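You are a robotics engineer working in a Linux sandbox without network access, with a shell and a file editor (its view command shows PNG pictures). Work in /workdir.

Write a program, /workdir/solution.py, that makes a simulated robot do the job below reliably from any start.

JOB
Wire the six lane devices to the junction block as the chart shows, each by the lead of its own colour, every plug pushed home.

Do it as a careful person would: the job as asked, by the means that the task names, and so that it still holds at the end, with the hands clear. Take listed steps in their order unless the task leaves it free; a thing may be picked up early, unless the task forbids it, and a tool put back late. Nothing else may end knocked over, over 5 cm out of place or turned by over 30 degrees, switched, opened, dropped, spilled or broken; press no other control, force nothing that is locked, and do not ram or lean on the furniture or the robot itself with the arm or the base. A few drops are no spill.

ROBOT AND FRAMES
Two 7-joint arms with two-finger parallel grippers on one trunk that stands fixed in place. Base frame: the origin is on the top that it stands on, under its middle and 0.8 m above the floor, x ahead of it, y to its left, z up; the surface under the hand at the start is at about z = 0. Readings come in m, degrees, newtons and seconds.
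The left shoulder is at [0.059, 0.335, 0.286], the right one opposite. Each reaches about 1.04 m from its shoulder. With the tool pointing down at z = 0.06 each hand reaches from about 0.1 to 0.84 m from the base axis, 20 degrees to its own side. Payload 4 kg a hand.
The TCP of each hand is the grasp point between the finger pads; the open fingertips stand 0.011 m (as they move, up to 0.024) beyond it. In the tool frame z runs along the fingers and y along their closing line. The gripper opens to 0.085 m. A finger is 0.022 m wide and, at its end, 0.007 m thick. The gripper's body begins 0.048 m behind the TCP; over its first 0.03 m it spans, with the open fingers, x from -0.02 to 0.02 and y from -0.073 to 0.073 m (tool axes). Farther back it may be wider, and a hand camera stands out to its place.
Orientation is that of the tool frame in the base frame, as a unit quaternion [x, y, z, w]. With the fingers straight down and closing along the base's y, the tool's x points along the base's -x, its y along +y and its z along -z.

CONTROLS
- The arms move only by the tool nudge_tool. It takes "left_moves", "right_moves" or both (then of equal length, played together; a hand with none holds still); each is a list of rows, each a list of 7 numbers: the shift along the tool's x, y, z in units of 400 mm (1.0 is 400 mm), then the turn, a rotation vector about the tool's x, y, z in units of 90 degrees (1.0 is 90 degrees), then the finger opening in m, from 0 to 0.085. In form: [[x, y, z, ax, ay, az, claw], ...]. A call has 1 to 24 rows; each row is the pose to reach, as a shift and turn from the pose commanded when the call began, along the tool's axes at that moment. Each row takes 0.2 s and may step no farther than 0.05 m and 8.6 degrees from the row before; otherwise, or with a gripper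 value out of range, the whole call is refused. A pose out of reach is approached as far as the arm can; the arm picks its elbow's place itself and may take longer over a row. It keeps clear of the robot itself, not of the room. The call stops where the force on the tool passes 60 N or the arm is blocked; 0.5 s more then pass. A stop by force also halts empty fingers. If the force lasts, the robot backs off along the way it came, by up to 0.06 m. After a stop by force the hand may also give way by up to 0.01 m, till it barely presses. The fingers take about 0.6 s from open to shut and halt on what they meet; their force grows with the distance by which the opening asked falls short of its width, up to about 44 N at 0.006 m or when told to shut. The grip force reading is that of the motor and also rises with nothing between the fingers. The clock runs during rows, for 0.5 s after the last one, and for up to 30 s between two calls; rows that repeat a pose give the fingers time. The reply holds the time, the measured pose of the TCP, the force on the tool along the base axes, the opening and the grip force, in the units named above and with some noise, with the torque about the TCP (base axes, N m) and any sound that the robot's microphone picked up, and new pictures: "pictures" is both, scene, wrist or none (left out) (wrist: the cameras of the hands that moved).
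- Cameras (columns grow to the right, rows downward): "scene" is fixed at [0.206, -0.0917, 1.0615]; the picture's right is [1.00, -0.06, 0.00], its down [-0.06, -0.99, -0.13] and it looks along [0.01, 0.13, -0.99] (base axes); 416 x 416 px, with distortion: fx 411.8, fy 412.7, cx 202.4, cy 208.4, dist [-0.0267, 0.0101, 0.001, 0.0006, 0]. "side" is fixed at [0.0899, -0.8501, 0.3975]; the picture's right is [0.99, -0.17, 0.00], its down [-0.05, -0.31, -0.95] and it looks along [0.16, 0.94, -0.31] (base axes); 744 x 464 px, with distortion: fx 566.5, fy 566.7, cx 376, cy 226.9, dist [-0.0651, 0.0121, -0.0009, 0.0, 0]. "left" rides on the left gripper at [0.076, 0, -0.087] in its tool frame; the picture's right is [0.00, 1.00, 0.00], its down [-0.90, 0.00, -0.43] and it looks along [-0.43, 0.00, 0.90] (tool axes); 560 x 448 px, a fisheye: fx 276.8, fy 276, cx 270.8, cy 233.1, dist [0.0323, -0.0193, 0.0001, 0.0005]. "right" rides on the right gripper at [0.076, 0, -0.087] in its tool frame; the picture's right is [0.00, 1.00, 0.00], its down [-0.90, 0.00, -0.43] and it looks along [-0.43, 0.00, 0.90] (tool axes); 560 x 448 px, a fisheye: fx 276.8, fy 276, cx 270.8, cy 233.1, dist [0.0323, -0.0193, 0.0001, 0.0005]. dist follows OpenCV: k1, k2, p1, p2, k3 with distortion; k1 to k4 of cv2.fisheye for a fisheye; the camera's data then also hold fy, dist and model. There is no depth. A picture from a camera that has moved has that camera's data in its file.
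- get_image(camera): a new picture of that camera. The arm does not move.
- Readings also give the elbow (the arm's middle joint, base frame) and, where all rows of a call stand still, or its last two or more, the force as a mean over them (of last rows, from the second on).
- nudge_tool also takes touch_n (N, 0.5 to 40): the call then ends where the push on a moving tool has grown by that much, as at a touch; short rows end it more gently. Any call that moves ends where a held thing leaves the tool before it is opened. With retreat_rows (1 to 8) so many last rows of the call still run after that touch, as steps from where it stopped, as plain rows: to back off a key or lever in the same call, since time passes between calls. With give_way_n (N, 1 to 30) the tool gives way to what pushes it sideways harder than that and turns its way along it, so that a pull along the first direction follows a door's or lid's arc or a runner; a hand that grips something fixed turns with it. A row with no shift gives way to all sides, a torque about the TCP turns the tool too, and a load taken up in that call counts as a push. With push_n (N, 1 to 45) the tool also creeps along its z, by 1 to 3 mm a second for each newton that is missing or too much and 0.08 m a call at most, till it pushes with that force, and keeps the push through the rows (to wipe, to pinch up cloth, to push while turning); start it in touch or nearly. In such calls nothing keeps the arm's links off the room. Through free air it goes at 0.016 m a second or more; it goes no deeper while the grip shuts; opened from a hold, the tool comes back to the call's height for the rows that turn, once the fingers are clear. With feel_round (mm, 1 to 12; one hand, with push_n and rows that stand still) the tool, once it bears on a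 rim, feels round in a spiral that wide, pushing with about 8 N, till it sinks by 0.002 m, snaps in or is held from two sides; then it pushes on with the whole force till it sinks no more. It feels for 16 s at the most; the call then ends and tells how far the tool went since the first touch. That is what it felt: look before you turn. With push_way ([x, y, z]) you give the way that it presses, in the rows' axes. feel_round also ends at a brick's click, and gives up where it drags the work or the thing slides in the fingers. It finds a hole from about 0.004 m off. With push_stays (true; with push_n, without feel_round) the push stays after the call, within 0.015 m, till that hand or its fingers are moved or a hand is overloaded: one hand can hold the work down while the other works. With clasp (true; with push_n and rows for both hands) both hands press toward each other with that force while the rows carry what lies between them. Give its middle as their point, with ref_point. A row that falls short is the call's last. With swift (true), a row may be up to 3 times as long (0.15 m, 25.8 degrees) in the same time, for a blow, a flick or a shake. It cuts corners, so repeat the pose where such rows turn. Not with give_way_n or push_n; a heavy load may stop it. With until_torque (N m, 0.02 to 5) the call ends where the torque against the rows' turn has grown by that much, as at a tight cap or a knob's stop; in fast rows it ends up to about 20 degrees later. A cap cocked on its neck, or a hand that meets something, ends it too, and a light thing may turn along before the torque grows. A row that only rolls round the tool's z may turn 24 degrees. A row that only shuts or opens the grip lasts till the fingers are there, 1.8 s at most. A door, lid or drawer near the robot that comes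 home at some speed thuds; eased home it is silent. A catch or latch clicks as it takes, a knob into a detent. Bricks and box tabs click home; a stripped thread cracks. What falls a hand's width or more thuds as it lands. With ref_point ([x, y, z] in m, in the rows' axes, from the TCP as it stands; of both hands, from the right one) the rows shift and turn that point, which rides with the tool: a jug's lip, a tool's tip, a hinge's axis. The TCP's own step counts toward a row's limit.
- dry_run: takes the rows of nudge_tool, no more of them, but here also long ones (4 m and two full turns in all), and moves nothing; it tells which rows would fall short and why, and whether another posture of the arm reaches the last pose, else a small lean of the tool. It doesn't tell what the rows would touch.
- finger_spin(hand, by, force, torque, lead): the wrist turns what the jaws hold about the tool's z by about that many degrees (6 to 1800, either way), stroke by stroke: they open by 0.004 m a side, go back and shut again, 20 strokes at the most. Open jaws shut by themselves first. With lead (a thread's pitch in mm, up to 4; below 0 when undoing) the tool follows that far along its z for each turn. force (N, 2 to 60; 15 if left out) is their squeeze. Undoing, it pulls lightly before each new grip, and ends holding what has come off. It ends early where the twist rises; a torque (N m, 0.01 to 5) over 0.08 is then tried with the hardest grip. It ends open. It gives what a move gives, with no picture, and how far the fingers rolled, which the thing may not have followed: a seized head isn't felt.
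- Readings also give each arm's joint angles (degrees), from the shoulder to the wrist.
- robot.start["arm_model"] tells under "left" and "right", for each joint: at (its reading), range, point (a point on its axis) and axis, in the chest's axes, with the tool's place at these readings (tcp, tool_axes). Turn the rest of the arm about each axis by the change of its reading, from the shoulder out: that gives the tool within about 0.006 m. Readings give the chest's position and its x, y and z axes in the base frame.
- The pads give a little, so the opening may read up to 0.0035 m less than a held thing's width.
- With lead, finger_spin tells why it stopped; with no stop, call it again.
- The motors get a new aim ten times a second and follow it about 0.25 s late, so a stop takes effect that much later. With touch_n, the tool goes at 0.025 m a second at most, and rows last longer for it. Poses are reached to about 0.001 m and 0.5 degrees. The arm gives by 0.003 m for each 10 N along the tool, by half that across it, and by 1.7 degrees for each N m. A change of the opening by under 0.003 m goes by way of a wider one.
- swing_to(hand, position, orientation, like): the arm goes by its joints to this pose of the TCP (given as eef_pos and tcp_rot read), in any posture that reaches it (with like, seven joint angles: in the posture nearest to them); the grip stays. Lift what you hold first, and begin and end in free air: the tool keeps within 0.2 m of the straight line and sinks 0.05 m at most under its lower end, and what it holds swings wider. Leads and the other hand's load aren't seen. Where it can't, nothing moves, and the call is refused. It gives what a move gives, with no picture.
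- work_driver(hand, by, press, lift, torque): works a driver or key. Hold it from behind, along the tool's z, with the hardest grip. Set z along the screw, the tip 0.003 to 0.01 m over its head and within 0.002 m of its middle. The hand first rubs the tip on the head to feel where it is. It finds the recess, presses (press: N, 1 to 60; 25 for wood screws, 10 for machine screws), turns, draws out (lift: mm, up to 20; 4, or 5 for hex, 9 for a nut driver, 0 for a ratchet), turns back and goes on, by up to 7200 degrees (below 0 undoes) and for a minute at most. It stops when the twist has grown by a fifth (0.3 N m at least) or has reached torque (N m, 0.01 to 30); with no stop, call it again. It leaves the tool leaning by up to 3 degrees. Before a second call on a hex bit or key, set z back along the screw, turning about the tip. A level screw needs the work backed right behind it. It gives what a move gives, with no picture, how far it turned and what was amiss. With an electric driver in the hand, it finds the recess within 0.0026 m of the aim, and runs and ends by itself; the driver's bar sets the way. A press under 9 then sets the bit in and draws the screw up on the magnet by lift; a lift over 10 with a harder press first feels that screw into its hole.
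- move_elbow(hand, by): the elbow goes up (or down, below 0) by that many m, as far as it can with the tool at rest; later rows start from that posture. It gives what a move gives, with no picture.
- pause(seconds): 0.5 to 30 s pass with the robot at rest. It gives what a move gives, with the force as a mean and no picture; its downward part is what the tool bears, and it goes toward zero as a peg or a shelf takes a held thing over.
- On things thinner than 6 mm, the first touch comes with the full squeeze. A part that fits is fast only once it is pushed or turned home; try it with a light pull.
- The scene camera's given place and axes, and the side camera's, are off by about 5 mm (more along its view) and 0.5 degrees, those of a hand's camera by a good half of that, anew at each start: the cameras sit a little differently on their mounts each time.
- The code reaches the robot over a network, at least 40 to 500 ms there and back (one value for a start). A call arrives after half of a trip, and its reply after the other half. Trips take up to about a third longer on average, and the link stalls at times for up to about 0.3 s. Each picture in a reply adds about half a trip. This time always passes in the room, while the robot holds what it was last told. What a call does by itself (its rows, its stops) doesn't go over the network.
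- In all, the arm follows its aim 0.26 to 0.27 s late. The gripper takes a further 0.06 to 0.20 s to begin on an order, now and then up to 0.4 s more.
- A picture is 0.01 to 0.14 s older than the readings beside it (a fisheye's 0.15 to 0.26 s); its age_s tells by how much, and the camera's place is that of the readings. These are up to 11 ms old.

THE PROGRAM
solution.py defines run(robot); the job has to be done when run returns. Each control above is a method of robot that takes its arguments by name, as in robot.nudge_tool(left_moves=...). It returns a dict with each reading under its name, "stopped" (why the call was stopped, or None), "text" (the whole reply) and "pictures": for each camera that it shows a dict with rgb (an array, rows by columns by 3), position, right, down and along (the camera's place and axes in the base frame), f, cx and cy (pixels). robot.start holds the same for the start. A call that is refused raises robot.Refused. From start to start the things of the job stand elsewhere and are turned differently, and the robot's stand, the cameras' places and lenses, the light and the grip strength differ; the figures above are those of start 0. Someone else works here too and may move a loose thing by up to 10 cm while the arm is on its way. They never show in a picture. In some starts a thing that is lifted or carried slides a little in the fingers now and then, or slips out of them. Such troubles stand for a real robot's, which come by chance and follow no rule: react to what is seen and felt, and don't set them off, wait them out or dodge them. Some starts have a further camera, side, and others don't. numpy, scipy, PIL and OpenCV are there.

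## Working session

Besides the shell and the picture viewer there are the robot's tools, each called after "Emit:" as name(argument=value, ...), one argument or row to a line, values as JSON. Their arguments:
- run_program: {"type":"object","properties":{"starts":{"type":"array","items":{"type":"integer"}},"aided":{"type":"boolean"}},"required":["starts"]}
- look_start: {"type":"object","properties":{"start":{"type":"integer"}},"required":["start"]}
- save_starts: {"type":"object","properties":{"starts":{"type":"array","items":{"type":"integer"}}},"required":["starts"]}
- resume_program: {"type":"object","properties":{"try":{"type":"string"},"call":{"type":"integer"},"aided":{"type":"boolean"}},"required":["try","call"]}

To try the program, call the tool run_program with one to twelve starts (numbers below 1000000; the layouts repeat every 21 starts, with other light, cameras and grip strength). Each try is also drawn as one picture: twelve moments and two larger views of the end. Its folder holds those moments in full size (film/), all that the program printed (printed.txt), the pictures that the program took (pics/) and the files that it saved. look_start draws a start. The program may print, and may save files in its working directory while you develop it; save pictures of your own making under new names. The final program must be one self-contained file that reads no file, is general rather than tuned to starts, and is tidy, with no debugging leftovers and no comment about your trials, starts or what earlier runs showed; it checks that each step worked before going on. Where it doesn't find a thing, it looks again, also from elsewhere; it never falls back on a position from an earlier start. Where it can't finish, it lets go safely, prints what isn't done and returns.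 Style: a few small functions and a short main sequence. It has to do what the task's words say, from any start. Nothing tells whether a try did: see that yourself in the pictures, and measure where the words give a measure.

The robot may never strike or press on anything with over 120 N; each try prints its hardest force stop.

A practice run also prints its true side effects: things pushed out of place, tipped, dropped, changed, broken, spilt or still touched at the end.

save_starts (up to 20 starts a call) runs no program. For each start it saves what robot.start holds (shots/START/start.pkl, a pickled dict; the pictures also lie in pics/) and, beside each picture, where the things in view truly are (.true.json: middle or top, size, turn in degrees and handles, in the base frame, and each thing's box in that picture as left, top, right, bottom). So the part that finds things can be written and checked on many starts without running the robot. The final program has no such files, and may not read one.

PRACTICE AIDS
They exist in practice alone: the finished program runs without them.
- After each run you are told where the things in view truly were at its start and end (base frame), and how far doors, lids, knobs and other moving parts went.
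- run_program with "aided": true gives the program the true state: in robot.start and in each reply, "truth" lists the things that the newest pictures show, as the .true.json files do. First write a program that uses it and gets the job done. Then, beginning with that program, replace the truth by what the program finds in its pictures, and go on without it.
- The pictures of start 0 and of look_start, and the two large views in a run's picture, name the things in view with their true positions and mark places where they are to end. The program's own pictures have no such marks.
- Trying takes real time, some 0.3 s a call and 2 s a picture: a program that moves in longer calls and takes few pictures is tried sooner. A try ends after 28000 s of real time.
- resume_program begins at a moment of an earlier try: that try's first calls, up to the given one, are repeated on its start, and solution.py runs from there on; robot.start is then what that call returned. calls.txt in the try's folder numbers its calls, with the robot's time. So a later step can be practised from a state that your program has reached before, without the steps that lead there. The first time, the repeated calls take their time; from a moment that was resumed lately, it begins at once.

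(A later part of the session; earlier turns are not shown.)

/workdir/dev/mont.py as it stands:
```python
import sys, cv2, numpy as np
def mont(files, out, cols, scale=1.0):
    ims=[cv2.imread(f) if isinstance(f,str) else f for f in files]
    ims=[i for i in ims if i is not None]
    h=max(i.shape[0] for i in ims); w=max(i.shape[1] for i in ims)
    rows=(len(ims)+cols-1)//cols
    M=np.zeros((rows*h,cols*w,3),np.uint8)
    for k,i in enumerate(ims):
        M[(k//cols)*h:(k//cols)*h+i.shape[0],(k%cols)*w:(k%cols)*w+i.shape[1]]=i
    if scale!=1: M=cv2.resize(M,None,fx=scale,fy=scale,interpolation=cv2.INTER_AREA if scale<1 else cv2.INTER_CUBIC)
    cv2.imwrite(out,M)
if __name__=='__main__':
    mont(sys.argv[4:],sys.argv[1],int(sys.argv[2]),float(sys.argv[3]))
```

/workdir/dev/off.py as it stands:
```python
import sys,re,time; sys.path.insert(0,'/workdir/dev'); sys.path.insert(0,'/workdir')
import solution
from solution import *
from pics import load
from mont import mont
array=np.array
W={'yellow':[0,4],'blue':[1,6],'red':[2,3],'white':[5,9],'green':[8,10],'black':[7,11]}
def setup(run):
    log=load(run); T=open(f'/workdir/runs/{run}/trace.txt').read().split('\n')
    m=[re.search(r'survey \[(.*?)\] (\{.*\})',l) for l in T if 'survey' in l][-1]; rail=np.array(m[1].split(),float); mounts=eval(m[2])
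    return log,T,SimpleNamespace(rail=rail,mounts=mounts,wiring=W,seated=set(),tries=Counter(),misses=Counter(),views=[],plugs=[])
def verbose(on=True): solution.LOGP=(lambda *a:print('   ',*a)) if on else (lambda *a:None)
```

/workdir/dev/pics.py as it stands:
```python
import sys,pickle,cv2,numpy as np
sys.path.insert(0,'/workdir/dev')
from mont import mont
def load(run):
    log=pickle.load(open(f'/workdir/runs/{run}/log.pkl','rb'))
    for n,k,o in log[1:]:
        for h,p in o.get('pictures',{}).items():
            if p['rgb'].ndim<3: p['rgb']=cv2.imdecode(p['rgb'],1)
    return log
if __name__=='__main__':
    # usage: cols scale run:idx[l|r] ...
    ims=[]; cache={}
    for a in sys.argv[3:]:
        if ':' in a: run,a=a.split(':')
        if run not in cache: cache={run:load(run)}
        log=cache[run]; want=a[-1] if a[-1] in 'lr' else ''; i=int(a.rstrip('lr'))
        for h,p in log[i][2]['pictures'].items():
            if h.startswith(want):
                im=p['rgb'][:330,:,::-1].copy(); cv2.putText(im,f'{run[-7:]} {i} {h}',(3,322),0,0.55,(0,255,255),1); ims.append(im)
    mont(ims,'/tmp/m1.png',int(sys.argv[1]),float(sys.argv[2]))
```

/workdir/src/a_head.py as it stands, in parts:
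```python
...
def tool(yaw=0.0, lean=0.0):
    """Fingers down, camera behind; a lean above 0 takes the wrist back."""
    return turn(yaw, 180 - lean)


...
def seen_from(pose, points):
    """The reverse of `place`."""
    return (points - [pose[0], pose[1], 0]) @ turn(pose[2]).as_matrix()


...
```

```bash
cd /workdir; cp -r src src_v5; sh dev/tr.sh 016_start63 016_start64 016_start66 | cut -c1-900; HOME_=1 sh dev/tr.sh 016_start74 | cut -c1-1500
```

```text
== 016_start63
50 >>> white 9 | 52 grip Grip(hand='right', lean=-12, flip=0) | 55 entry [0. 0.] 0.024 Grip(hand='right', lean=-12, flip=0) | 59 lay down [ 0.3232 -0.408   0.0322] 0.0 | 62 STOP (right hand): touch | 64 MISS
109 >>> black 11 | 114 entry [-0.004 -0.   ] 0.024 
150 >>> white 9 | 155 entry [ 0.043 -0.014] 0.0 
176 >>> yellow 4 | 181 entry [ 0.036 -0.   ] 0.024 
200 >>> green 8 | 205 entry [-0.024 -0.   ] 0.024  | 211 STOP (right hand): touch | 211 lay down [ 0.318 -0.088  0.031] 0.0 | 216 MISS
217 >>> green 8 | 222 entry [0.052 0.021] 0.0  | 225 STOP (right hand): touch | 227 STOP (right hand): touch | 230 MISS
231 >>> green 8 | 235 hover [] [ -0.0005  -0.0037 -17.4025] [0.75] | 238 hover [] [ -0.0003  -0.0034 -16.7332] [0.7] | 245 entry [-0.116 -0.013] 0.024 behind 0.118  | 248 STOP (right hand): touch | 248 down [-0.0006  0.0002  0.0043] [-0.3  0.   2.7] | 249 pick [ 0.0003 -0.0001  0.0049] 0.0001 [ 0.6 -0.8  0.4] | 251 MISS
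252 >>> green 8 | 257 entry [-0.028 -0.   ] 0.024  | 266 push [-0.0194 -0.0851  0.0511] [-2.2  1.4  1.7] None | 274 push [-0.0167 -0.085   0.0537] [-1.8  0.8 -0.7] None | 279 lay down [ 0.3181 -0.136   0.031 ] 0.0 | 284 MISS
308 >>> blue 1 | 313 entry [-0.008 -0.   ] 0.024 
330 >>> yellow 0 | 335 entry [0.043 0.014] 0.0 
357 >>> green 8 | 361 hover [] [ 0.001  -0.001  -3.1393] [0.66] | 362 entry [0.052 0.014] 0.0  | 386 push [-0.0196  0.0169  0.0527] [-0.9 -2.8 -0.2] None | 392 FELT 5 True | 398 push [-0.0183 -0.0512  0.0523] [ 0.2 -0.1  0.6] None | 404 FELT 7 True | 406 END 12 17 | 
== 016_start64
93 >>> white 5 | 98 entry [-0.032  0.   ] 0.024 
136 >>> green 10 | 141 entry [-0.008 -0.   ] 0.024  | 147 STOP (right hand): touch | 147 lay down [ 0.3671 -0.1504  0.031 ] 0.0 | 152 MISS
153 >>> green 10 | 158 entry [0.043 0.021] 0.0  | 161 STOP (right hand): touch | 164 pick [ 0.0022  0.0001 -0.0001] 0.0 [-0.7 -0.2  0.3] | 166 MISS
188 >>> green 10 | 193 entry [-0.064  0.   ] 0.024 behind 0.064  | 196 STOP (right hand): touch | 197 pick [0.0003 0.0005 0.0012] 0.0031 [-1.1  1.   3.7] | 197 lay down [ 0.2597 -0.1985  0.0322] 0.064 | 198 STOP (right hand): touch | 202 MISS
203 >>> green 10 | 207 hover [] [-0.0009 -0.0006 -4.3347] [0.68] | 208 entry [-0.016  0.   ] 0.024  | 224 HEARD pop | 231 FELT 9 False
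232 >>> white 9 | 237 entry [-0.032 -0.   ] 0.024  | 240 STOP (right hand): touch | 241 pick [-0.0054  0.0032  0.0011] 0.0164 [-0.9 -0.3  0.4] | 243 STOP (right hand): touch | 243 lay down [ 0.3671 -0.1344  0.031 ] 0.0 | 248 MISS
249 >>> white 9 | 254 entry [-0.036 -0.008] 0.024 behind 0.04  | 256 STOP (right hand): touch | 256 down [-0.0001  0.0003  0.0168] [-0.8  0.2  1.9] | 258 MISS
259 >>> white 9 | 264 entry [-0.028 -0.   ] 0.024  | 268 pick [-0.0007 -0.0003 -0.001 ] 0.0026 [ 0.7 -0.6  0.3] | 268 lay down [ 0.3021 -0.1344  0.031 ] 0.025 | 275 MISS
298 >>> blue 1 | 303 entry [-0.048 -0.   ] 0.024  | 306 STOP (left hand): touch | 308 STOP (left hand): touch | 308 lay down [0.3668 0.3616 0.031 ] 0.0 | 309 STOP (left hand): touch | 312 STOP (left hand): touch | 314 MISS
315 >>> blue 1 | 320 entry [-0.056  0.   ] 0.024  | 326 STOP (left hand): touch | 326 lay down [0.3668 0.3616 0.031 ] 0.0 | 327 HEARD pop | 329 STOP (left hand): touch | 331 MISS | 339 FELT 0 False
340 >>> yellow 0 | 345 entry [ 0.028 -0.   ] 0.024 
362 >>> blue 1 | 367 entry [0.043 0.028] 0.0 
428 >>> white 9 | 433 entry [-0.012  0.   ] 0.024  | 453 END 12 22 | 
== 016_start66
133 >>> green 8 | 138 entry [ 0.012 -0.   ] 0.024 
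237 >>> blue 6 | 241 hover [] [ 0.0017  0.0014 -6.2909] [0.74] | 242 entry [0.043 0.028] 0.0  | 248 STOP (left hand): touch | 251 MISS
253 >>> blue 6 | 257 hover [] [ 0.0002 -0.0015 10.0904] [0.27] | 260 hover [] [ -0.0006  -0.0027 -21.2221] [0.32] | 263 hover [] [  0.0036   0.0029 -27.5005] [0.41] | 266 hover [] [-0.0009  0.0046 11.4198] [0.27] | 266 MISS
269 >>> blue 6 | 273 hover [] [ 0.0011  0.0065 -2.8958] [0.66] | 276 hover [] [-0.0021  0.0026 -8.0095] [0.58] | 279 hover [] [ 0.0021  0.0081 -4.8068] [0.67] | 282 hover [] [ 0.0009  0.0062 -3.5631] [0.68] | 282 MISS
285 >>> blue 6 | 289 hover [] [ 0.0009  0.0065 -5.0944] [0.74] | 300 hover [] [-0.0006 -0.0011  3.6367] [0.75] | 301 entry [-0.012  0.   ] 0.024  | 308 STOP (left hand): touch | 308 lay down [0.3175 0.1524 0.031 ] 0.0 | 313 MISS
314 >>> blue 6 | 318 hover [] [ 0.0018 -0.0014 -0.919 ] [0.65] | 319 entry [-0.016  0.   ] 0.024  | 326 HEARD pop | 331 push [-0.045  -0.0192  0.0514] [-0.7  0.4  0.2] None | 333 pull False 4.6 [-5.3  0.9  0.9] [ 0.   0.7 -0.9] None | 350 FELT 0 False
351 >>> yellow 0 | 356 entry [-0.016 -0.   ] 0.024  | 360 STOP (left hand): touch | 362 STOP (left hand): touch | 362 lay down [0.2694 0.1365 0.031 ] 0.0 | 363 STOP (left hand): touch | 366 MISS
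367 >>> yellow 0 | 372 entry [-0.012  0.   ] 0.024  | 375 STOP (left hand): touch | 377 STOP (left hand): touch | 377 lay down [0.2694 0.1285 0.031 ] 0.0 | 378 STOP (left hand): touch | 381 MISS
382 >>> yellow 0 | 387 entry [-0.028  0.   ] 0.024  | 393 HEARD pop | 411 FELT 3 False
412 >>> red 3 | 417 entry [-0.028 -0.   ] 0.024  | 422 pick [-0.0019  0.0007  0.0001] 0.0226 [-0.8 -1.2  2.6] | 422 lay down [0.2445 0.1525 0.031 ] 0.025 | 429 MISS
430 >>> red 3 | 435 entry [ 0.043 -0.021] 0.0  | 455 END 12 21 | 
== 016_start74
53 >>> green 8 | 58 entry [-0.012 -0.   ] 0.024 
120 >>> red 3 | 125 entry [ 0.036 -0.   ] 0.024 
249 >>> blue 1 | 270 home? 0 yellow yellow 0.69 [-0.0005  0.0002  1.0379] [0.69 0.08 6.73 0.15 0.11] | 270 home? 4 yellow yellow 0.7 [-0.0004 -0.0001 -1.8777] [0.7  0.14 8.59 0.08 0.05] | 270 home? 1 blue blue 0.65 [0.0002 0.0003 0.8661] [0.65 0.13 5.93 0.14 0.09] | 270 home? 6 blue blue 0.68 [ 0.0007 -0.0004 -3.6726] [0.68 0.03 6.39 0.1  0.1 ] | 270 home? 2 red red 0.69 [ 0.     -0.     -0.3189] [0.69 0.02 4.81 0.18 0.16] | 270 home? 3 red red 0.68 [ 0.0003 -0.0005 -0.1971] [0.68 0.01 5.49 0.1  0.09] | 270 home? 5 white white 0.72 [-0.0008  0.0001 -3.4814] [ 0.72  0.   11.15  0.02  0.01] | 270 home? 9 white white 0.76 [0.0007 0.0001 0.1739] [0.76 0.   8.06 0.11 0.12] | 270 home? 8 green green 0.65 [-0.0002 -0.0002  0.0423] [0.65 0.34 4.95 0.11 0.11] | 270 home? 10 green green 0.58 [ 0.0002  0.0002 -0.649 ] [0.58 0.24 3.19 0.18 0.15] | 270 home? 7 black blue 0.23 [0.0004 0.0004 1.8462] [0.65 0.57 1.23 0.27 0.26] | 274 STOP (right hand): touch | 276 FELT 7 False | 276 home? 11 black black 0.61 [-0.      0.0002  0.5361] [0.61 0.   3.17 0.1  0.09]
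280 >>> black 7 | 293 entry [-0.028  0.   ] 0.024  | 296 STOP (right hand): touch | 297 pick [-0.0045  0.001  -0.0011] 0.0152 [-1.  -2.4  0.8] | 298 STOP (right hand): touch | 298 lay down [ 0.4168 -0.0799  0.031 ] 0.0 | 299 STOP (right hand): touch | 300 STOP (right hand): touch | 302 MISS
304 >>> black 7 | 308 hover [] [-0.0028 -0.0087 10.2834] [0.57] | 311 hover [] [-0.0021 -0.0046  0.5818] [0.45] | 318 grip Grip(hand='left', lean=-12, flip=0) (dry 3) | 321 hover [] [0.0022 0.0002 7.2775] [0.35] | 321 MISS
324 >>> black 7 | 328 hover [] [-0.0012 -0.0015 -5.5315] [0.59] | 331 hover [] [-0.0006 -0.007  -0.9939] [0.57] | 334 hover [] [-0.0034  0.002  -6.4832] [0.6] | 337 hover [] [-0.0018 -0.0018 -7.294 ] [0.51] | 337 MISS
339 >>> black 7 | 351 hover [] [ 0.0004  0.0012 12.5391] [0.43] | 354 MISS
355 >>> black 7 | 364 hover [] [ 0.0013 -0.0036  8.0352] [0.5] | 367 hover [] [ 0.0067 -0.0042 -4.5161] [0.45] | 370 MISS
372 >>> black 7 | 384 grip Grip(hand='left', lean=-24, flip=0) (dry 7) | 387 hover [] [-0.0035  0.0042  8.1223] [0.44] | 391 hover [] [-0.0007 -0.0016  5.6481] [0.43] (dry 1) | 395 hover [] [-0.001   0.0019  5.5442] [0.49] (dry 1) | 395 MISS
398 >>> black 7 | 402 hover [] [-0.0022 -0.0013 12.2864] [0.63] | 403 entry [-0.069 -0.008] 0.024 behind 0.07  | 406 pick [ 0.0004 -0.0011  0.0014] 0.0016 [ 0.4 -0.6  0.3] | 406 lay down [ 0.3468 -0.0959  0.031 ] 0.07 | 407 STOP (right hand): touch | 411 MISS | 413 END 11 19 | 
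```

```bash
cd /workdir; ls runs/016_start63 runs/016_start63/film; ls runs/016_start63/pics | head -5; ls runs/016_start63/pics | wc -l
```

```text
runs/016_start63:
calls.txt
film
film.png
log.pkl
pics
printed.txt
solution.py
trace.txt

runs/016_start63/film:
00_0s.png
01_35s.png
02_81s.png
03_110s.png
04_168s.png
05_212s.png
06_311s.png
07_391s.png
08_547s.png
09_681s.png
10_890s.png
11_968s.png
000_left.json
000_left.png
000_right.json
000_right.png
000_scene.json
210
```

View /workdir/runs/016_start66/film.png

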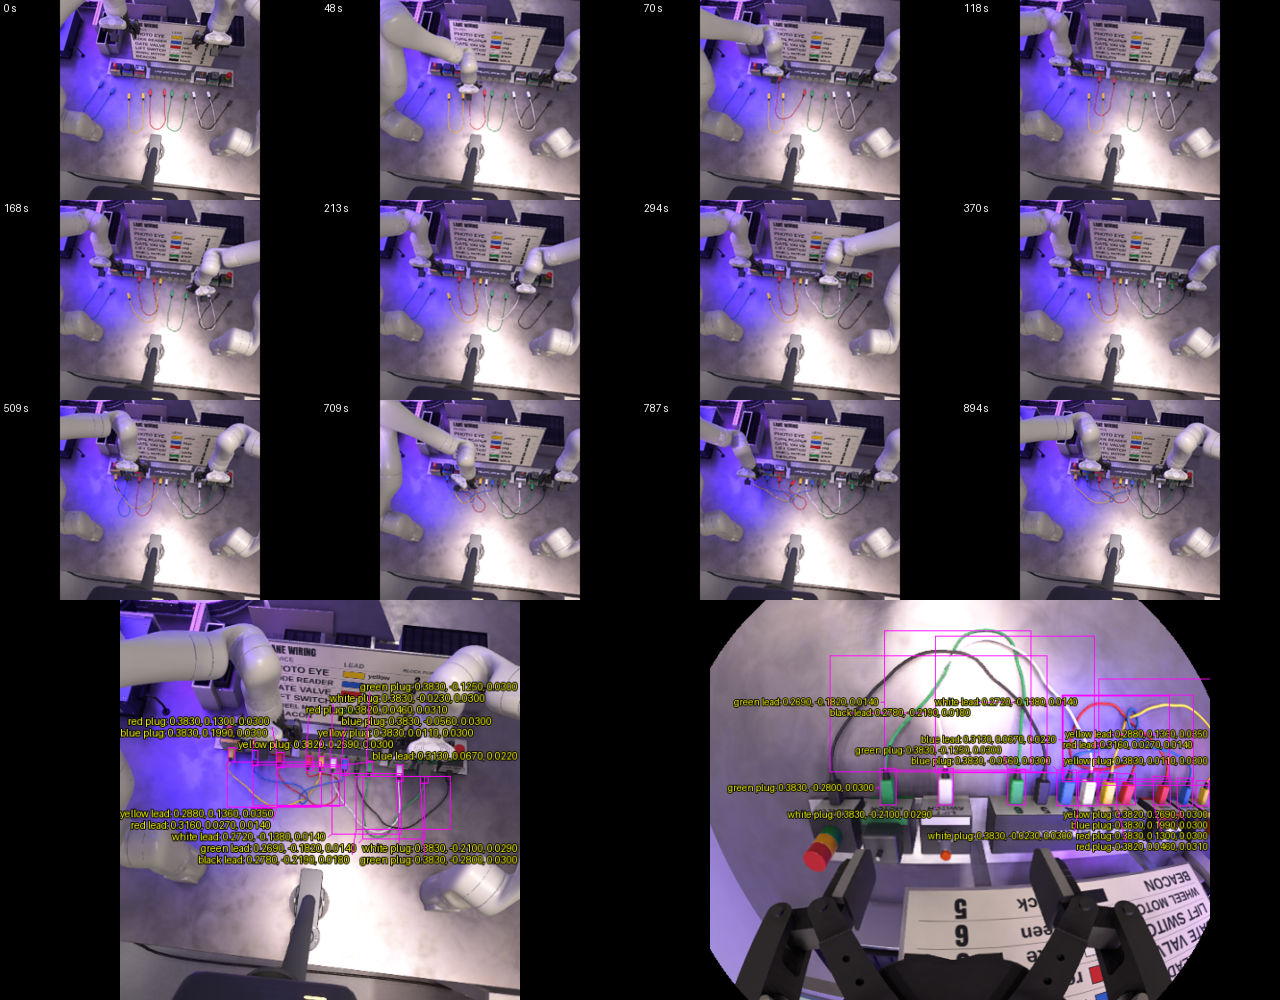

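```bash
cd /workdir; grep -n "" runs/016_start74/calls.txt | sed -n 270,278p; sed -n '/^\[27[0-9] /p' runs/016_start74/trace.txt | cut -c1-200; python3 dev/pics.py 2 1.4 016_start74:270 016_start74:277 016_start74:278
```

```text
270:270 631.4 s nudge_tool
271:271 634.6 s nudge_tool
272:272 637.0 s nudge_tool
273:273 638.3 s nudge_tool
274:274 640.5 s nudge_tool
275:275 641.9 s nudge_tool
276:276 645.0 s nudge_tool
277:277 647.6 s nudge_tool
278:278 655.3 s nudge_tool
[270 631s] home? 0 yellow yellow 0.69 [-0.0005  0.0002  1.0379] [0.69 0.08 6.73 0.15 0.11]
[270 631s] home? 4 yellow yellow 0.7 [-0.0004 -0.0001 -1.8777] [0.7  0.14 8.59 0.08 0.05]
[270 631s] home? 1 blue blue 0.65 [0.0002 0.0003 0.8661] [0.65 0.13 5.93 0.14 0.09]
[270 631s] home? 6 blue blue 0.68 [ 0.0007 -0.0004 -3.6726] [0.68 0.03 6.39 0.1  0.1 ]
[270 631s] home? 2 red red 0.69 [ 0.     -0.     -0.3189] [0.69 0.02 4.81 0.18 0.16]
[270 631s] home? 3 red red 0.68 [ 0.0003 -0.0005 -0.1971] [0.68 0.01 5.49 0.1  0.09]
[270 631s] home? 5 white white 0.72 [-0.0008  0.0001 -3.4814] [ 0.72  0.   11.15  0.02  0.01]
[270 631s] home? 9 white white 0.76 [0.0007 0.0001 0.1739] [0.76 0.   8.06 0.11 0.12]
[270 631s] home? 8 green green 0.65 [-0.0002 -0.0002  0.0423] [0.65 0.34 4.95 0.11 0.11]
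[270 631s] home? 10 green green 0.58 [ 0.0002  0.0002 -0.649 ] [0.58 0.24 3.19 0.18 0.15]
[270 631s] home? 7 black blue 0.23 [0.0004 0.0004 1.8462] [0.65 0.57 1.23 0.27 0.26]
[274 640s] STOP stopped in row 1 (right hand): the force on the tool changed by as much as was asked; the commanded pose now lies on the row's line, as far along as the tool got
[276 645s] FELT 7 False
[276 645s] home? 11 black black 0.61 [-0.      0.0002  0.5361] [0.61 0.   3.17 0.1  0.09]
[277 648s] plugs 
[278 655s] plugs 
[279 662s] plugs bla(339,-252,-52)44
```

View /tmp/m1.png

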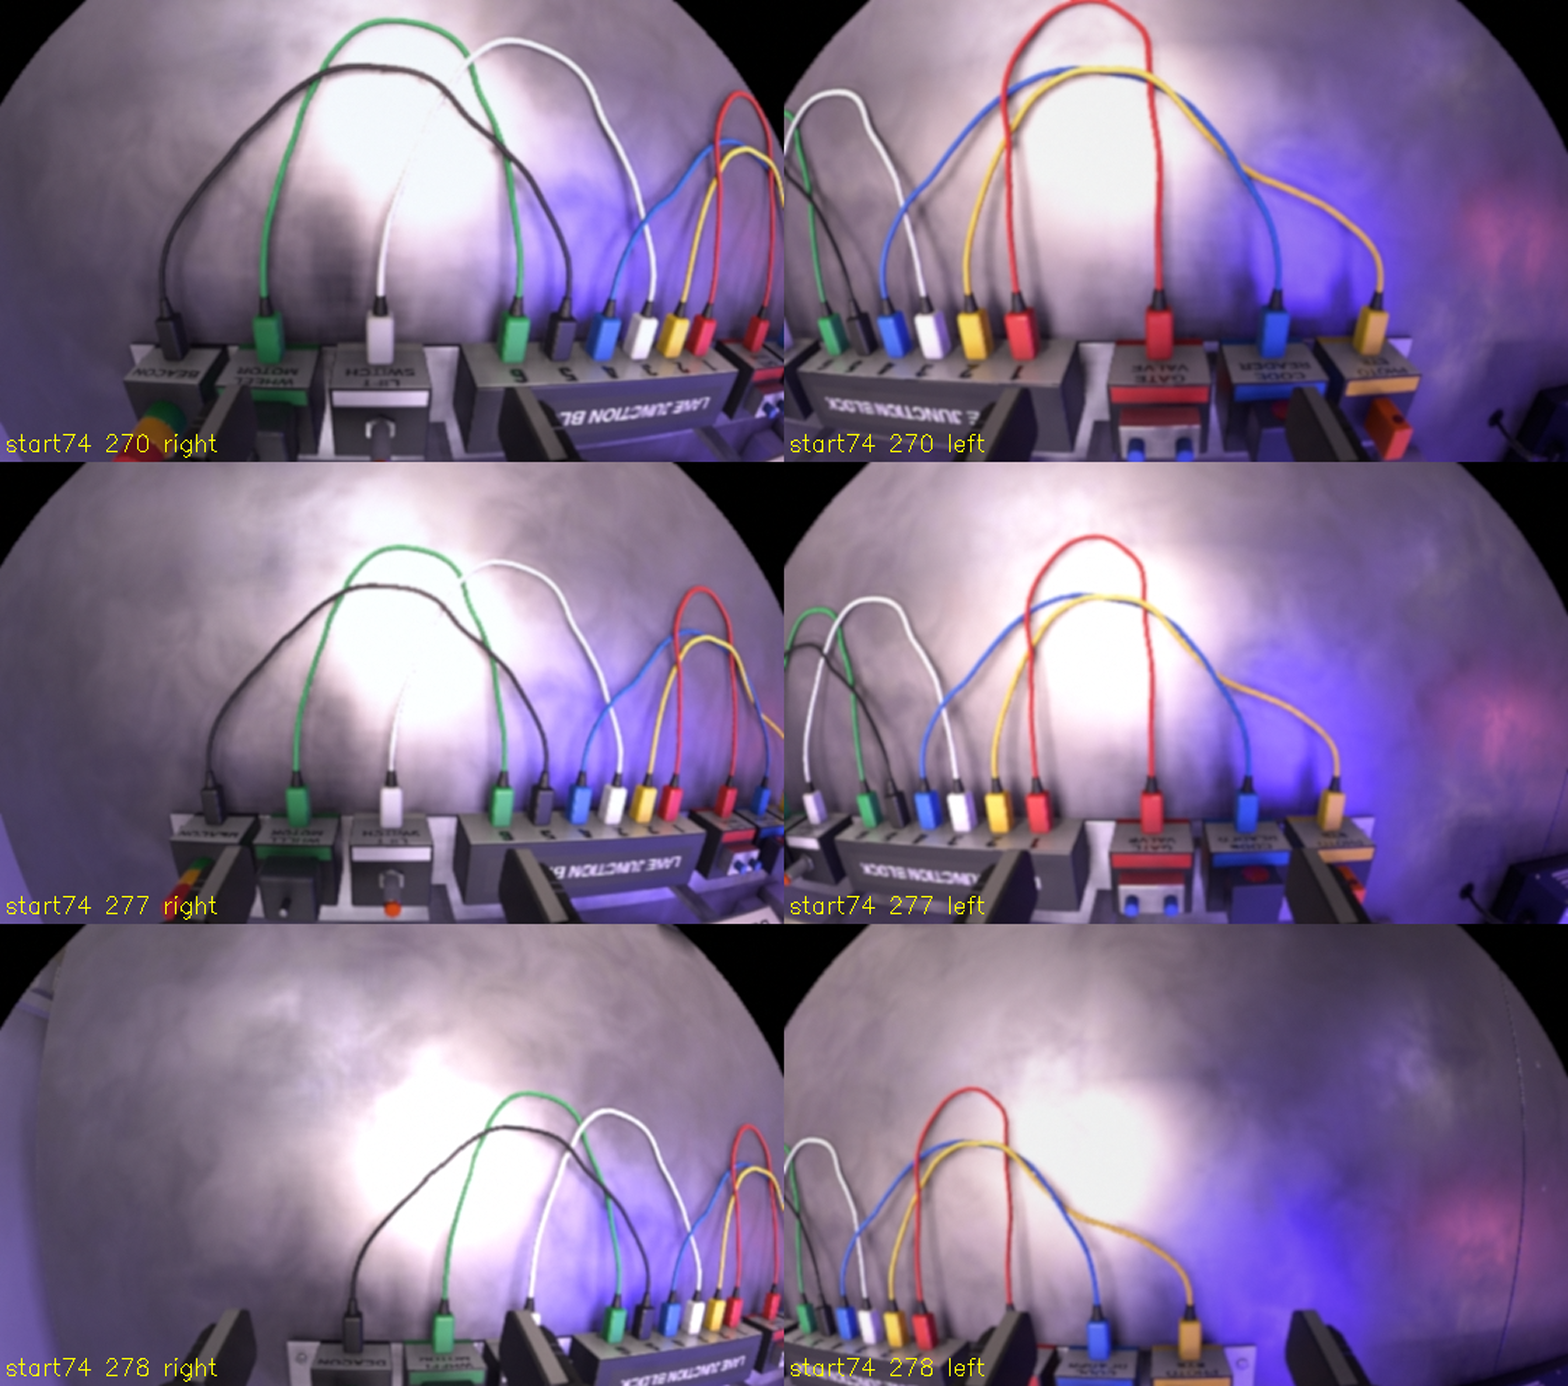

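```bash
cd /workdir; python3 - <<'P'
import sys; sys.path.insert(0,'dev')
from off import *
log,T,job=setup('016_start74')
for i in range(271,277):
    n,k,o=log[i]; print(i,n,{a:b for a,b in k.items() if 'moves' not in a}, seen_from(job.rail,np.array(o['right_eef_pos'])).round(4), o['right_ft_force'], o['right_gripper_width'], o['stopped'])
P
```

```text
271 nudge_tool {'pictures': 'none'} [-0.0322 -0.0536  0.1131] [-0.5, 0.5, 0.6] 0.0242 None
272 nudge_tool {'pictures': 'none'} [-0.0255 -0.0542  0.0788] [0.3, 0.1, 0.0] 0.0242 None
273 nudge_tool {'pictures': 'none'} [-0.0208 -0.0498  0.0771] [-0.5, 0.7, -0.3] 0.0242 None
274 nudge_tool {'pictures': 'none', 'touch_n': 5} [-0.0211 -0.0483  0.0545] [0.9, 0.4, -0.3] 0.0242 stopped in row 1 (right hand): the force on the tool changed by as much as was asked; the commanded pose now lies on the row's line, as far along as the tool got
275 nudge_tool {'pictures': 'none'} [-0.0211 -0.0484  0.0547] [1.0, 0.3, -1.1] 0.0242 None
276 nudge_tool {'pictures': 'none', 'touch_n': 3} [-0.025  -0.0479  0.1097] [0.0, 0.3, -0.7] 0.0242 None
```

```bash
cd /workdir; cat > dev/calls.py <<'P'
import sys; sys.path.insert(0,'/workdir/dev')
from off import *
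run=sys.argv[1]; log,T,job=setup(run)
for a in sys.argv[2:]:
    h={'l':'left','r':'right'}[a[-1]]; i,j=map(int,a[:-1].split('-'))
    for i in range(i,j+1):
        n,k,o=log[i]
        if f'{h}_eef_pos' not in o: continue
        print(i,n[:5],{a:b for a,b in k.items() if 'moves' not in a and a!='pictures'}, (1000*seen_from(job.rail,np.array(o[f'{h}_eef_pos']))).round().astype(int), o[f'{h}_ft_force'], o[f'{h}_gripper_width'], 'STOP' if o.get('stopped') else '', o.get('heard') or '')
    print()
P
python3 dev/calls.py 016_start64 213-225r 324-330l; python3 dev/calls.py 016_start66 323-333l 390-396l
```

```text
213 nudge {} [-116 -159   30] [0.0, 0.2, 0.2] 0.0161  
214 nudge {'touch_n': 8} [-115 -158   79] [-0.2, -0.1, 0.2] 0.0161  
215 nudge {'touch_n': 8} [ -46 -242   79] [-1.0, 2.3, -1.6] 0.0161  
216 nudge {} [ -46 -241   53] [-0.4, -0.2, 0.0] 0.0161  
218 nudge {'touch_n': 22} [ -18 -240   52] [-3.1, 0.2, -0.4] 0.0161 STOP snap
219 nudge {} [ -18 -240   52] [-3.3, 1.9, -1.3] 0.0161  
220 nudge {} [ -19 -240   52] [4.6, 0.8, -4.9] 0.0161  
221 nudge {} [ -18 -240   52] [-9.1, 1.6, 1.7] 0.0161  
222 nudge {} [ -18 -240   52] [-0.8, 0.4, -3.6] 0.0161  
223 nudge {} [ -19 -240   53] [-1.3, 0.4, -0.2] 0.024  
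224 nudge {'touch_n': 3} [ -22 -239  112] [-0.4, 0.7, 0.1] 0.0234  pop
225 nudge {} [ -41 -170  152] [0.3, 0.1, -0.6] 0.0854  

324 nudge {'touch_n': 5} [-54 304  29] [-2.8, -2.5, 0.5] 0.0237  
325 nudge {} [-53 305  29] [-1.2, -1.3, -0.6] 0.0161  
326 nudge {'touch_n': 6} [-54 304  50] [-3.7, -0.4, -2.2] 0.0161 STOP 
327 nudge {'touch_n': 6} [-53 304  82] [0.4, 0.0, -0.2] 0.0161  pop
328 nudge {'touch_n': 6} [-80 355  81] [-0.2, -1.0, -0.2] 0.0161  
329 nudge {'touch_n': 4} [-80 355  40] [0.3, -1.0, 1.1] 0.0161 STOP 
330 nudge {} [-80 355  40] [0.1, -0.3, 1.2] 0.0243  

323 nudge {'touch_n': 5} [-79 202  31] [-0.2, -0.3, -0.3] 0.024  
324 nudge {} [-79 202  31] [-0.5, -0.3, -0.2] 0.0168  
325 nudge {'touch_n': 9} [-79 203  82] [0.2, 2.1, -1.5] 0.0168  
326 nudge {'touch_n': 9} [-48 -15  82] [-3.0, 1.7, 0.3] 0.0163  pop
327 nudge {} [-48 -18  56] [-3.0, -0.5, 1.0] 0.0163  
328 nudge {} [-48 -17  52] [-5.4, -1.5, 1.6] 0.0163  
329 nudge {} [-48 -17  52] [-8.6, -0.4, 0.4] 0.0163  
331 nudge {'touch_n': 22} [-45 -19  51] [-0.7, 0.4, 0.2] 0.0171 STOP 
332 nudge {} [-45 -19  52] [-5.3, 0.9, 0.9] 0.0171  
333 nudge {} [-49 -20  52] [0.0, 0.7, -0.9] 0.0171  

390 nudge {'touch_n': 6} [-69 113  30] [0.9, 0.4, 0.7] 0.0236  
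391 nudge {'touch_n': 5} [-47  97  29] [-3.1, -0.1, -0.2] 0.0241  
392 nudge {} [-46  97  29] [-0.2, 0.3, 0.4] 0.016  
393 nudge {'touch_n': 8} [-45  97  79] [-0.4, -0.3, -0.2] 0.016  pop
394 nudge {'touch_n': 8} [-46 309  78] [-0.7, -0.1, -0.4] 0.016  
395 nudge {} [-46 309  52] [-0.9, 0.8, 0.4] 0.016  
```

```bash
cd /workdir; python3 dev/calls.py 016_start63 258-284r; python3 dev/pics.py 2 1.4 016_start63:265 016_start63:272 016_start63:256 016_start63:285r
```

```text
258 nudge {} [-102  -33   69] [-0.2, -0.4, 0.4] 0.0243  
259 nudge {'touch_n': 6} [-102  -33   29] [-0.1, -0.1, 0.0] 0.0243  
260 nudge {'touch_n': 5} [-76 -21  29] [-0.1, 0.7, -0.8] 0.0243  
261 nudge {} [-76 -21  29] [0.4, -0.5, 0.2] 0.0157  
262 nudge {'touch_n': 8} [-76 -22  80] [-0.3, 0.0, -0.4] 0.0157  
263 nudge {'touch_n': 8} [-45 -86  79] [0.0, 0.6, 0.1] 0.0157  
264 nudge {} [-46 -86  51] [-0.3, 0.6, 0.2] 0.0157  
266 nudge {'touch_n': 22} [-19 -85  51] [-2.2, 1.4, 1.7] 0.0157 STOP 
267 nudge {} [-19 -85  51] [-7.7, 1.7, 2.0] 0.0157  
268 nudge {} [-21 -85  51] [6.4, 0.3, -4.0] 0.0157  
269 nudge {} [-20 -85  51] [-11.1, 0.5, 5.4] 0.0157  
270 nudge {} [-20 -85  51] [3.2, 0.8, -1.4] 0.0157  
271 nudge {} [-47 -85  51] [-1.1, 0.0, -0.3] 0.0157  
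273 nudge {'push_n': 18, 'push_way': [-1, 0, 0], 'feel_round': 6} [-17 -85  53] [-1.4, 0.4, -0.9] 0.0157 STOP 
274 nudge {'touch_n': 22} [-17 -85  54] [-1.8, 0.8, -0.7] 0.0157 STOP 
275 nudge {} [-17 -85  54] [-6.7, -0.3, 1.9] 0.0157  
276 nudge {} [-18 -85  53] [5.7, 1.2, -1.3] 0.0157  
277 nudge {} [-17 -85  54] [-9.0, 0.2, 2.3] 0.0157  
278 nudge {} [-18 -85  54] [-0.6, -0.8, -0.3] 0.0157  
279 nudge {} [-46 -85  51] [-0.5, 0.7, 0.4] 0.0157  
280 nudge {'touch_n': 6} [-46 -85  79] [-0.8, 0.1, 0.7] 0.0157  
281 nudge {'touch_n': 6} [-82 -96  80] [0.5, 1.1, 0.0] 0.0157  
282 nudge {'touch_n': 4} [-82 -96  31] [0.9, 1.1, 1.5] 0.0157  
283 nudge {} [-82 -96  31] [-0.7, -0.6, 0.3] 0.0237  
284 nudge {'touch_n': 3} [-86 -96 109] [0.5, 2.6, -1.7] 0.0242  
```

View /tmp/m1.png

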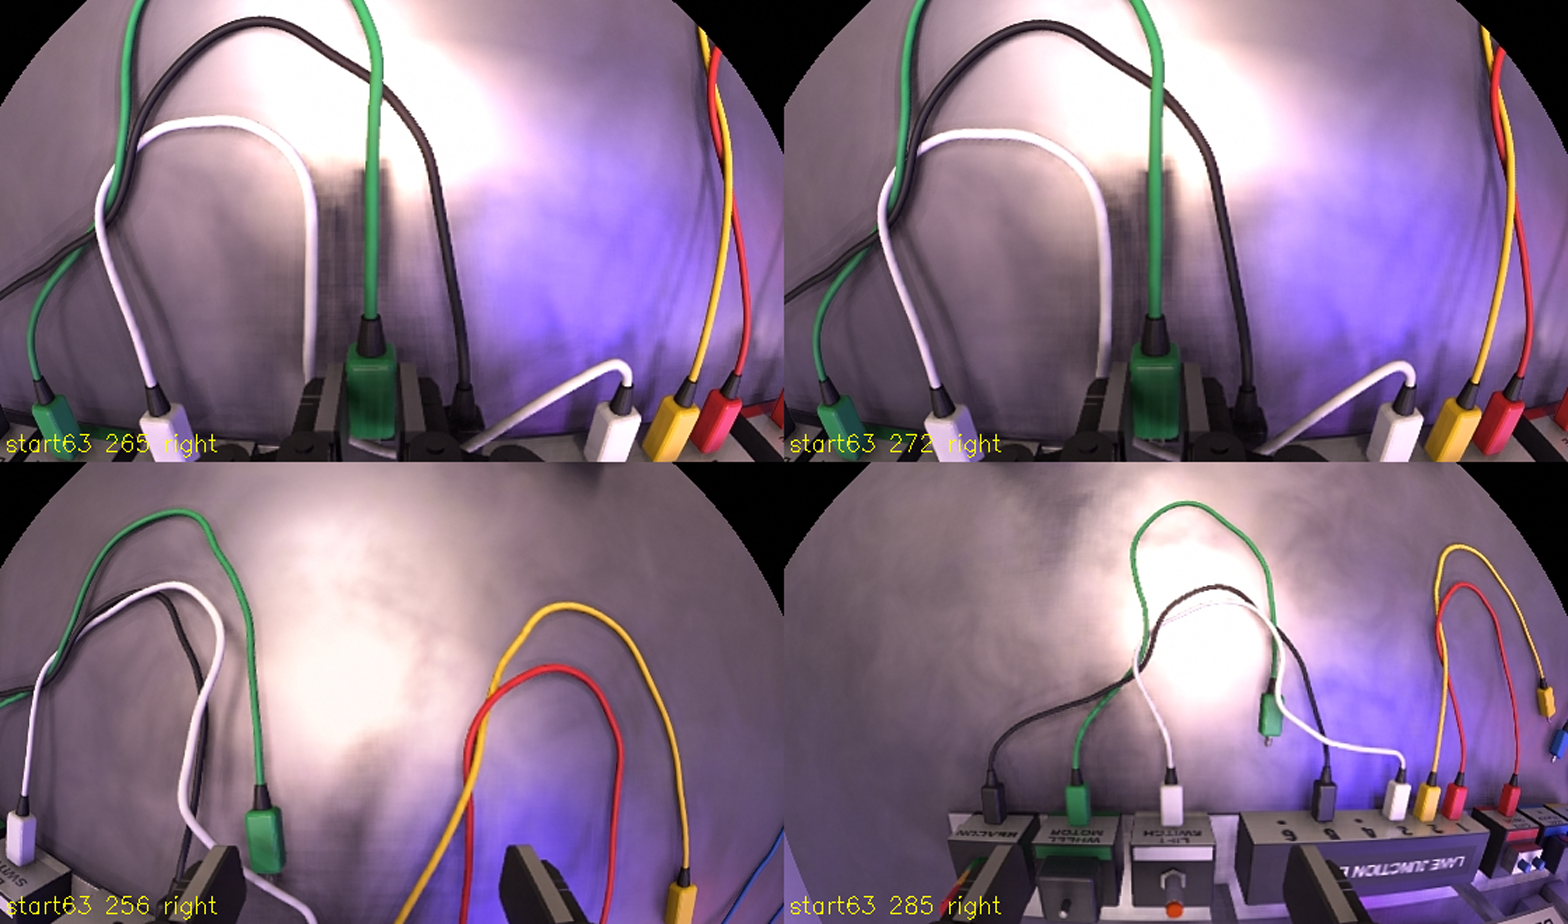

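```bash
cd /workdir; python3 - <<'P'
import sys; sys.path.insert(0,'dev')
from off import *
log,T,job=setup('016_start74')
for i in range(269,277):
    n,k,o=log[i]; R=Rotation.from_quat(o['right_tcp_rot']); print(i,(R*tool(job.rail[2]).inv()).as_rotvec(degrees=True).round(2),o['right_joint angles'],o['right_torque'], len(k.get('right_moves',[])))
print(log[274][2]['text']); print(log[271][2]['text'][:600])
P
```

```text
269 [0.23 9.76 0.13] [-36.1, 37.9, -54.6, 99.2, 29.3, 69.9, 152.1] [-0.01, 0.0, -0.01] 0
270 [ 0.34 -0.34 -0.22] [-18.8, 35.1, -52.5, 105.9, 33.3, 55.5, 131.5] [0.01, 0.01, 0.0] 7
271 [ 0.46 -0.11  0.13] [1.2, 43.5, -46.8, 97.0, 37.0, 55.7, 118.3] [0.05, 0.0, 0.01] 4
272 [ 0.46 -0.11  0.13] [2.5, 46.9, -44.2, 97.7, 39.9, 51.9, 116.8] [0.0, -0.01, -0.01] 3
273 [-0.   -0.23  0.13] [3.6, 47.6, -43.8, 96.2, 40.0, 52.9, 116.8] [0.0, 0.0, 0.01] 2
274 [-0.   -0.23  0.13] [4.6, 49.6, -42.2, 97.1, 41.8, 50.2, 115.3] [0.01, -0.01, 0.0] 1
275 [-0.   -0.23  0.13] [4.6, 49.5, -42.2, 97.1, 41.8, 50.2, 115.2] [0.01, 0.01, 0.0] 2
276 [-0.   -0.23  0.13] [2.7, 44.6, -46.1, 95.2, 37.5, 56.6, 118.1] [-0.03, -0.01, -0.01] 2
t: 640.5
left_eef_pos: [0.4472, 0.2582, 0.169]
left_tcp_rot: [0.001, 0.996, 0.003, -0.086]
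left_ft_force: [-0.1, 0.7, -0.6]
left_torque: [0.04, 0.0, 0.01]
left_gripper_width: 0.0851
left_grasp_force: 0.1
left_joint angles: [-13.2, 31.8, -33.7, 98.0, 15.7, 65.5, 154.3]
left_elbow: [0.2699, 0.3835, 0.6453]
right_eef_pos: [0.4777, -0.0883, 0.0545]
right_tcp_rot: [-0.001, 1.0, 0.0, 0.002]
right_ft_force: [0.9, 0.4, -0.3]
right_torque: [0.01, -0.01, 0.0]
right_gripper_width: 0.0242
right_grasp_force: 0.1
right_joint angles: [4.6, 49.6, -42.2, 97.1, 41.8, 50.2, 115.3]
right_elbow: [0.3783, -0.3113, 0.561]
right joints allow a turn about the tool's z of: [360.0, -80.0]
chest position: [0.0001, 0.0001, 0.2857]
chest axes: [[1.0, 0.0, 0.0], [0.0, 1.0, 0.0], [0.0, 0.0, 1.0]]
stopped in row 1 (right hand): the force on the tool changed by as much as was asked; the commanded pose now lies on the row's line, as far along as the tool got
t: 634.6
left_eef_pos: [0.4473, 0.2581, 0.1691]
left_tcp_rot: [0.001, 0.996, 0.003, -0.086]
left_ft_force: [0.6, -1.2, 0.2]
left_torque: [0.01, 0.04, -0.01]
left_gripper_width: 0.0851
left_grasp_force: 0.0
left_joint angles: [-13.1, 31.8, -33.7, 98.0, 15.7, 65.5, 154.3]
left_elbow: [0.2699, 0.3835, 0.6453]
right_eef_pos: [0.4666, -0.0936, 0.1131]
right_tcp_rot: [-0.001, 1.0, 0.004, 0.001]
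right_ft_force: [-0.5, 0.5, 0.6]
right_torque: [0.05, 0.0, 0.01]
right_gripper_width: 0.0242
right_grasp_force: 0.0
right_joint angles: [1.2, 43.5, -46.8, 97.0, 37.0, 55.7, 118.3]
right_elbow: [0.346, -0.3321
```

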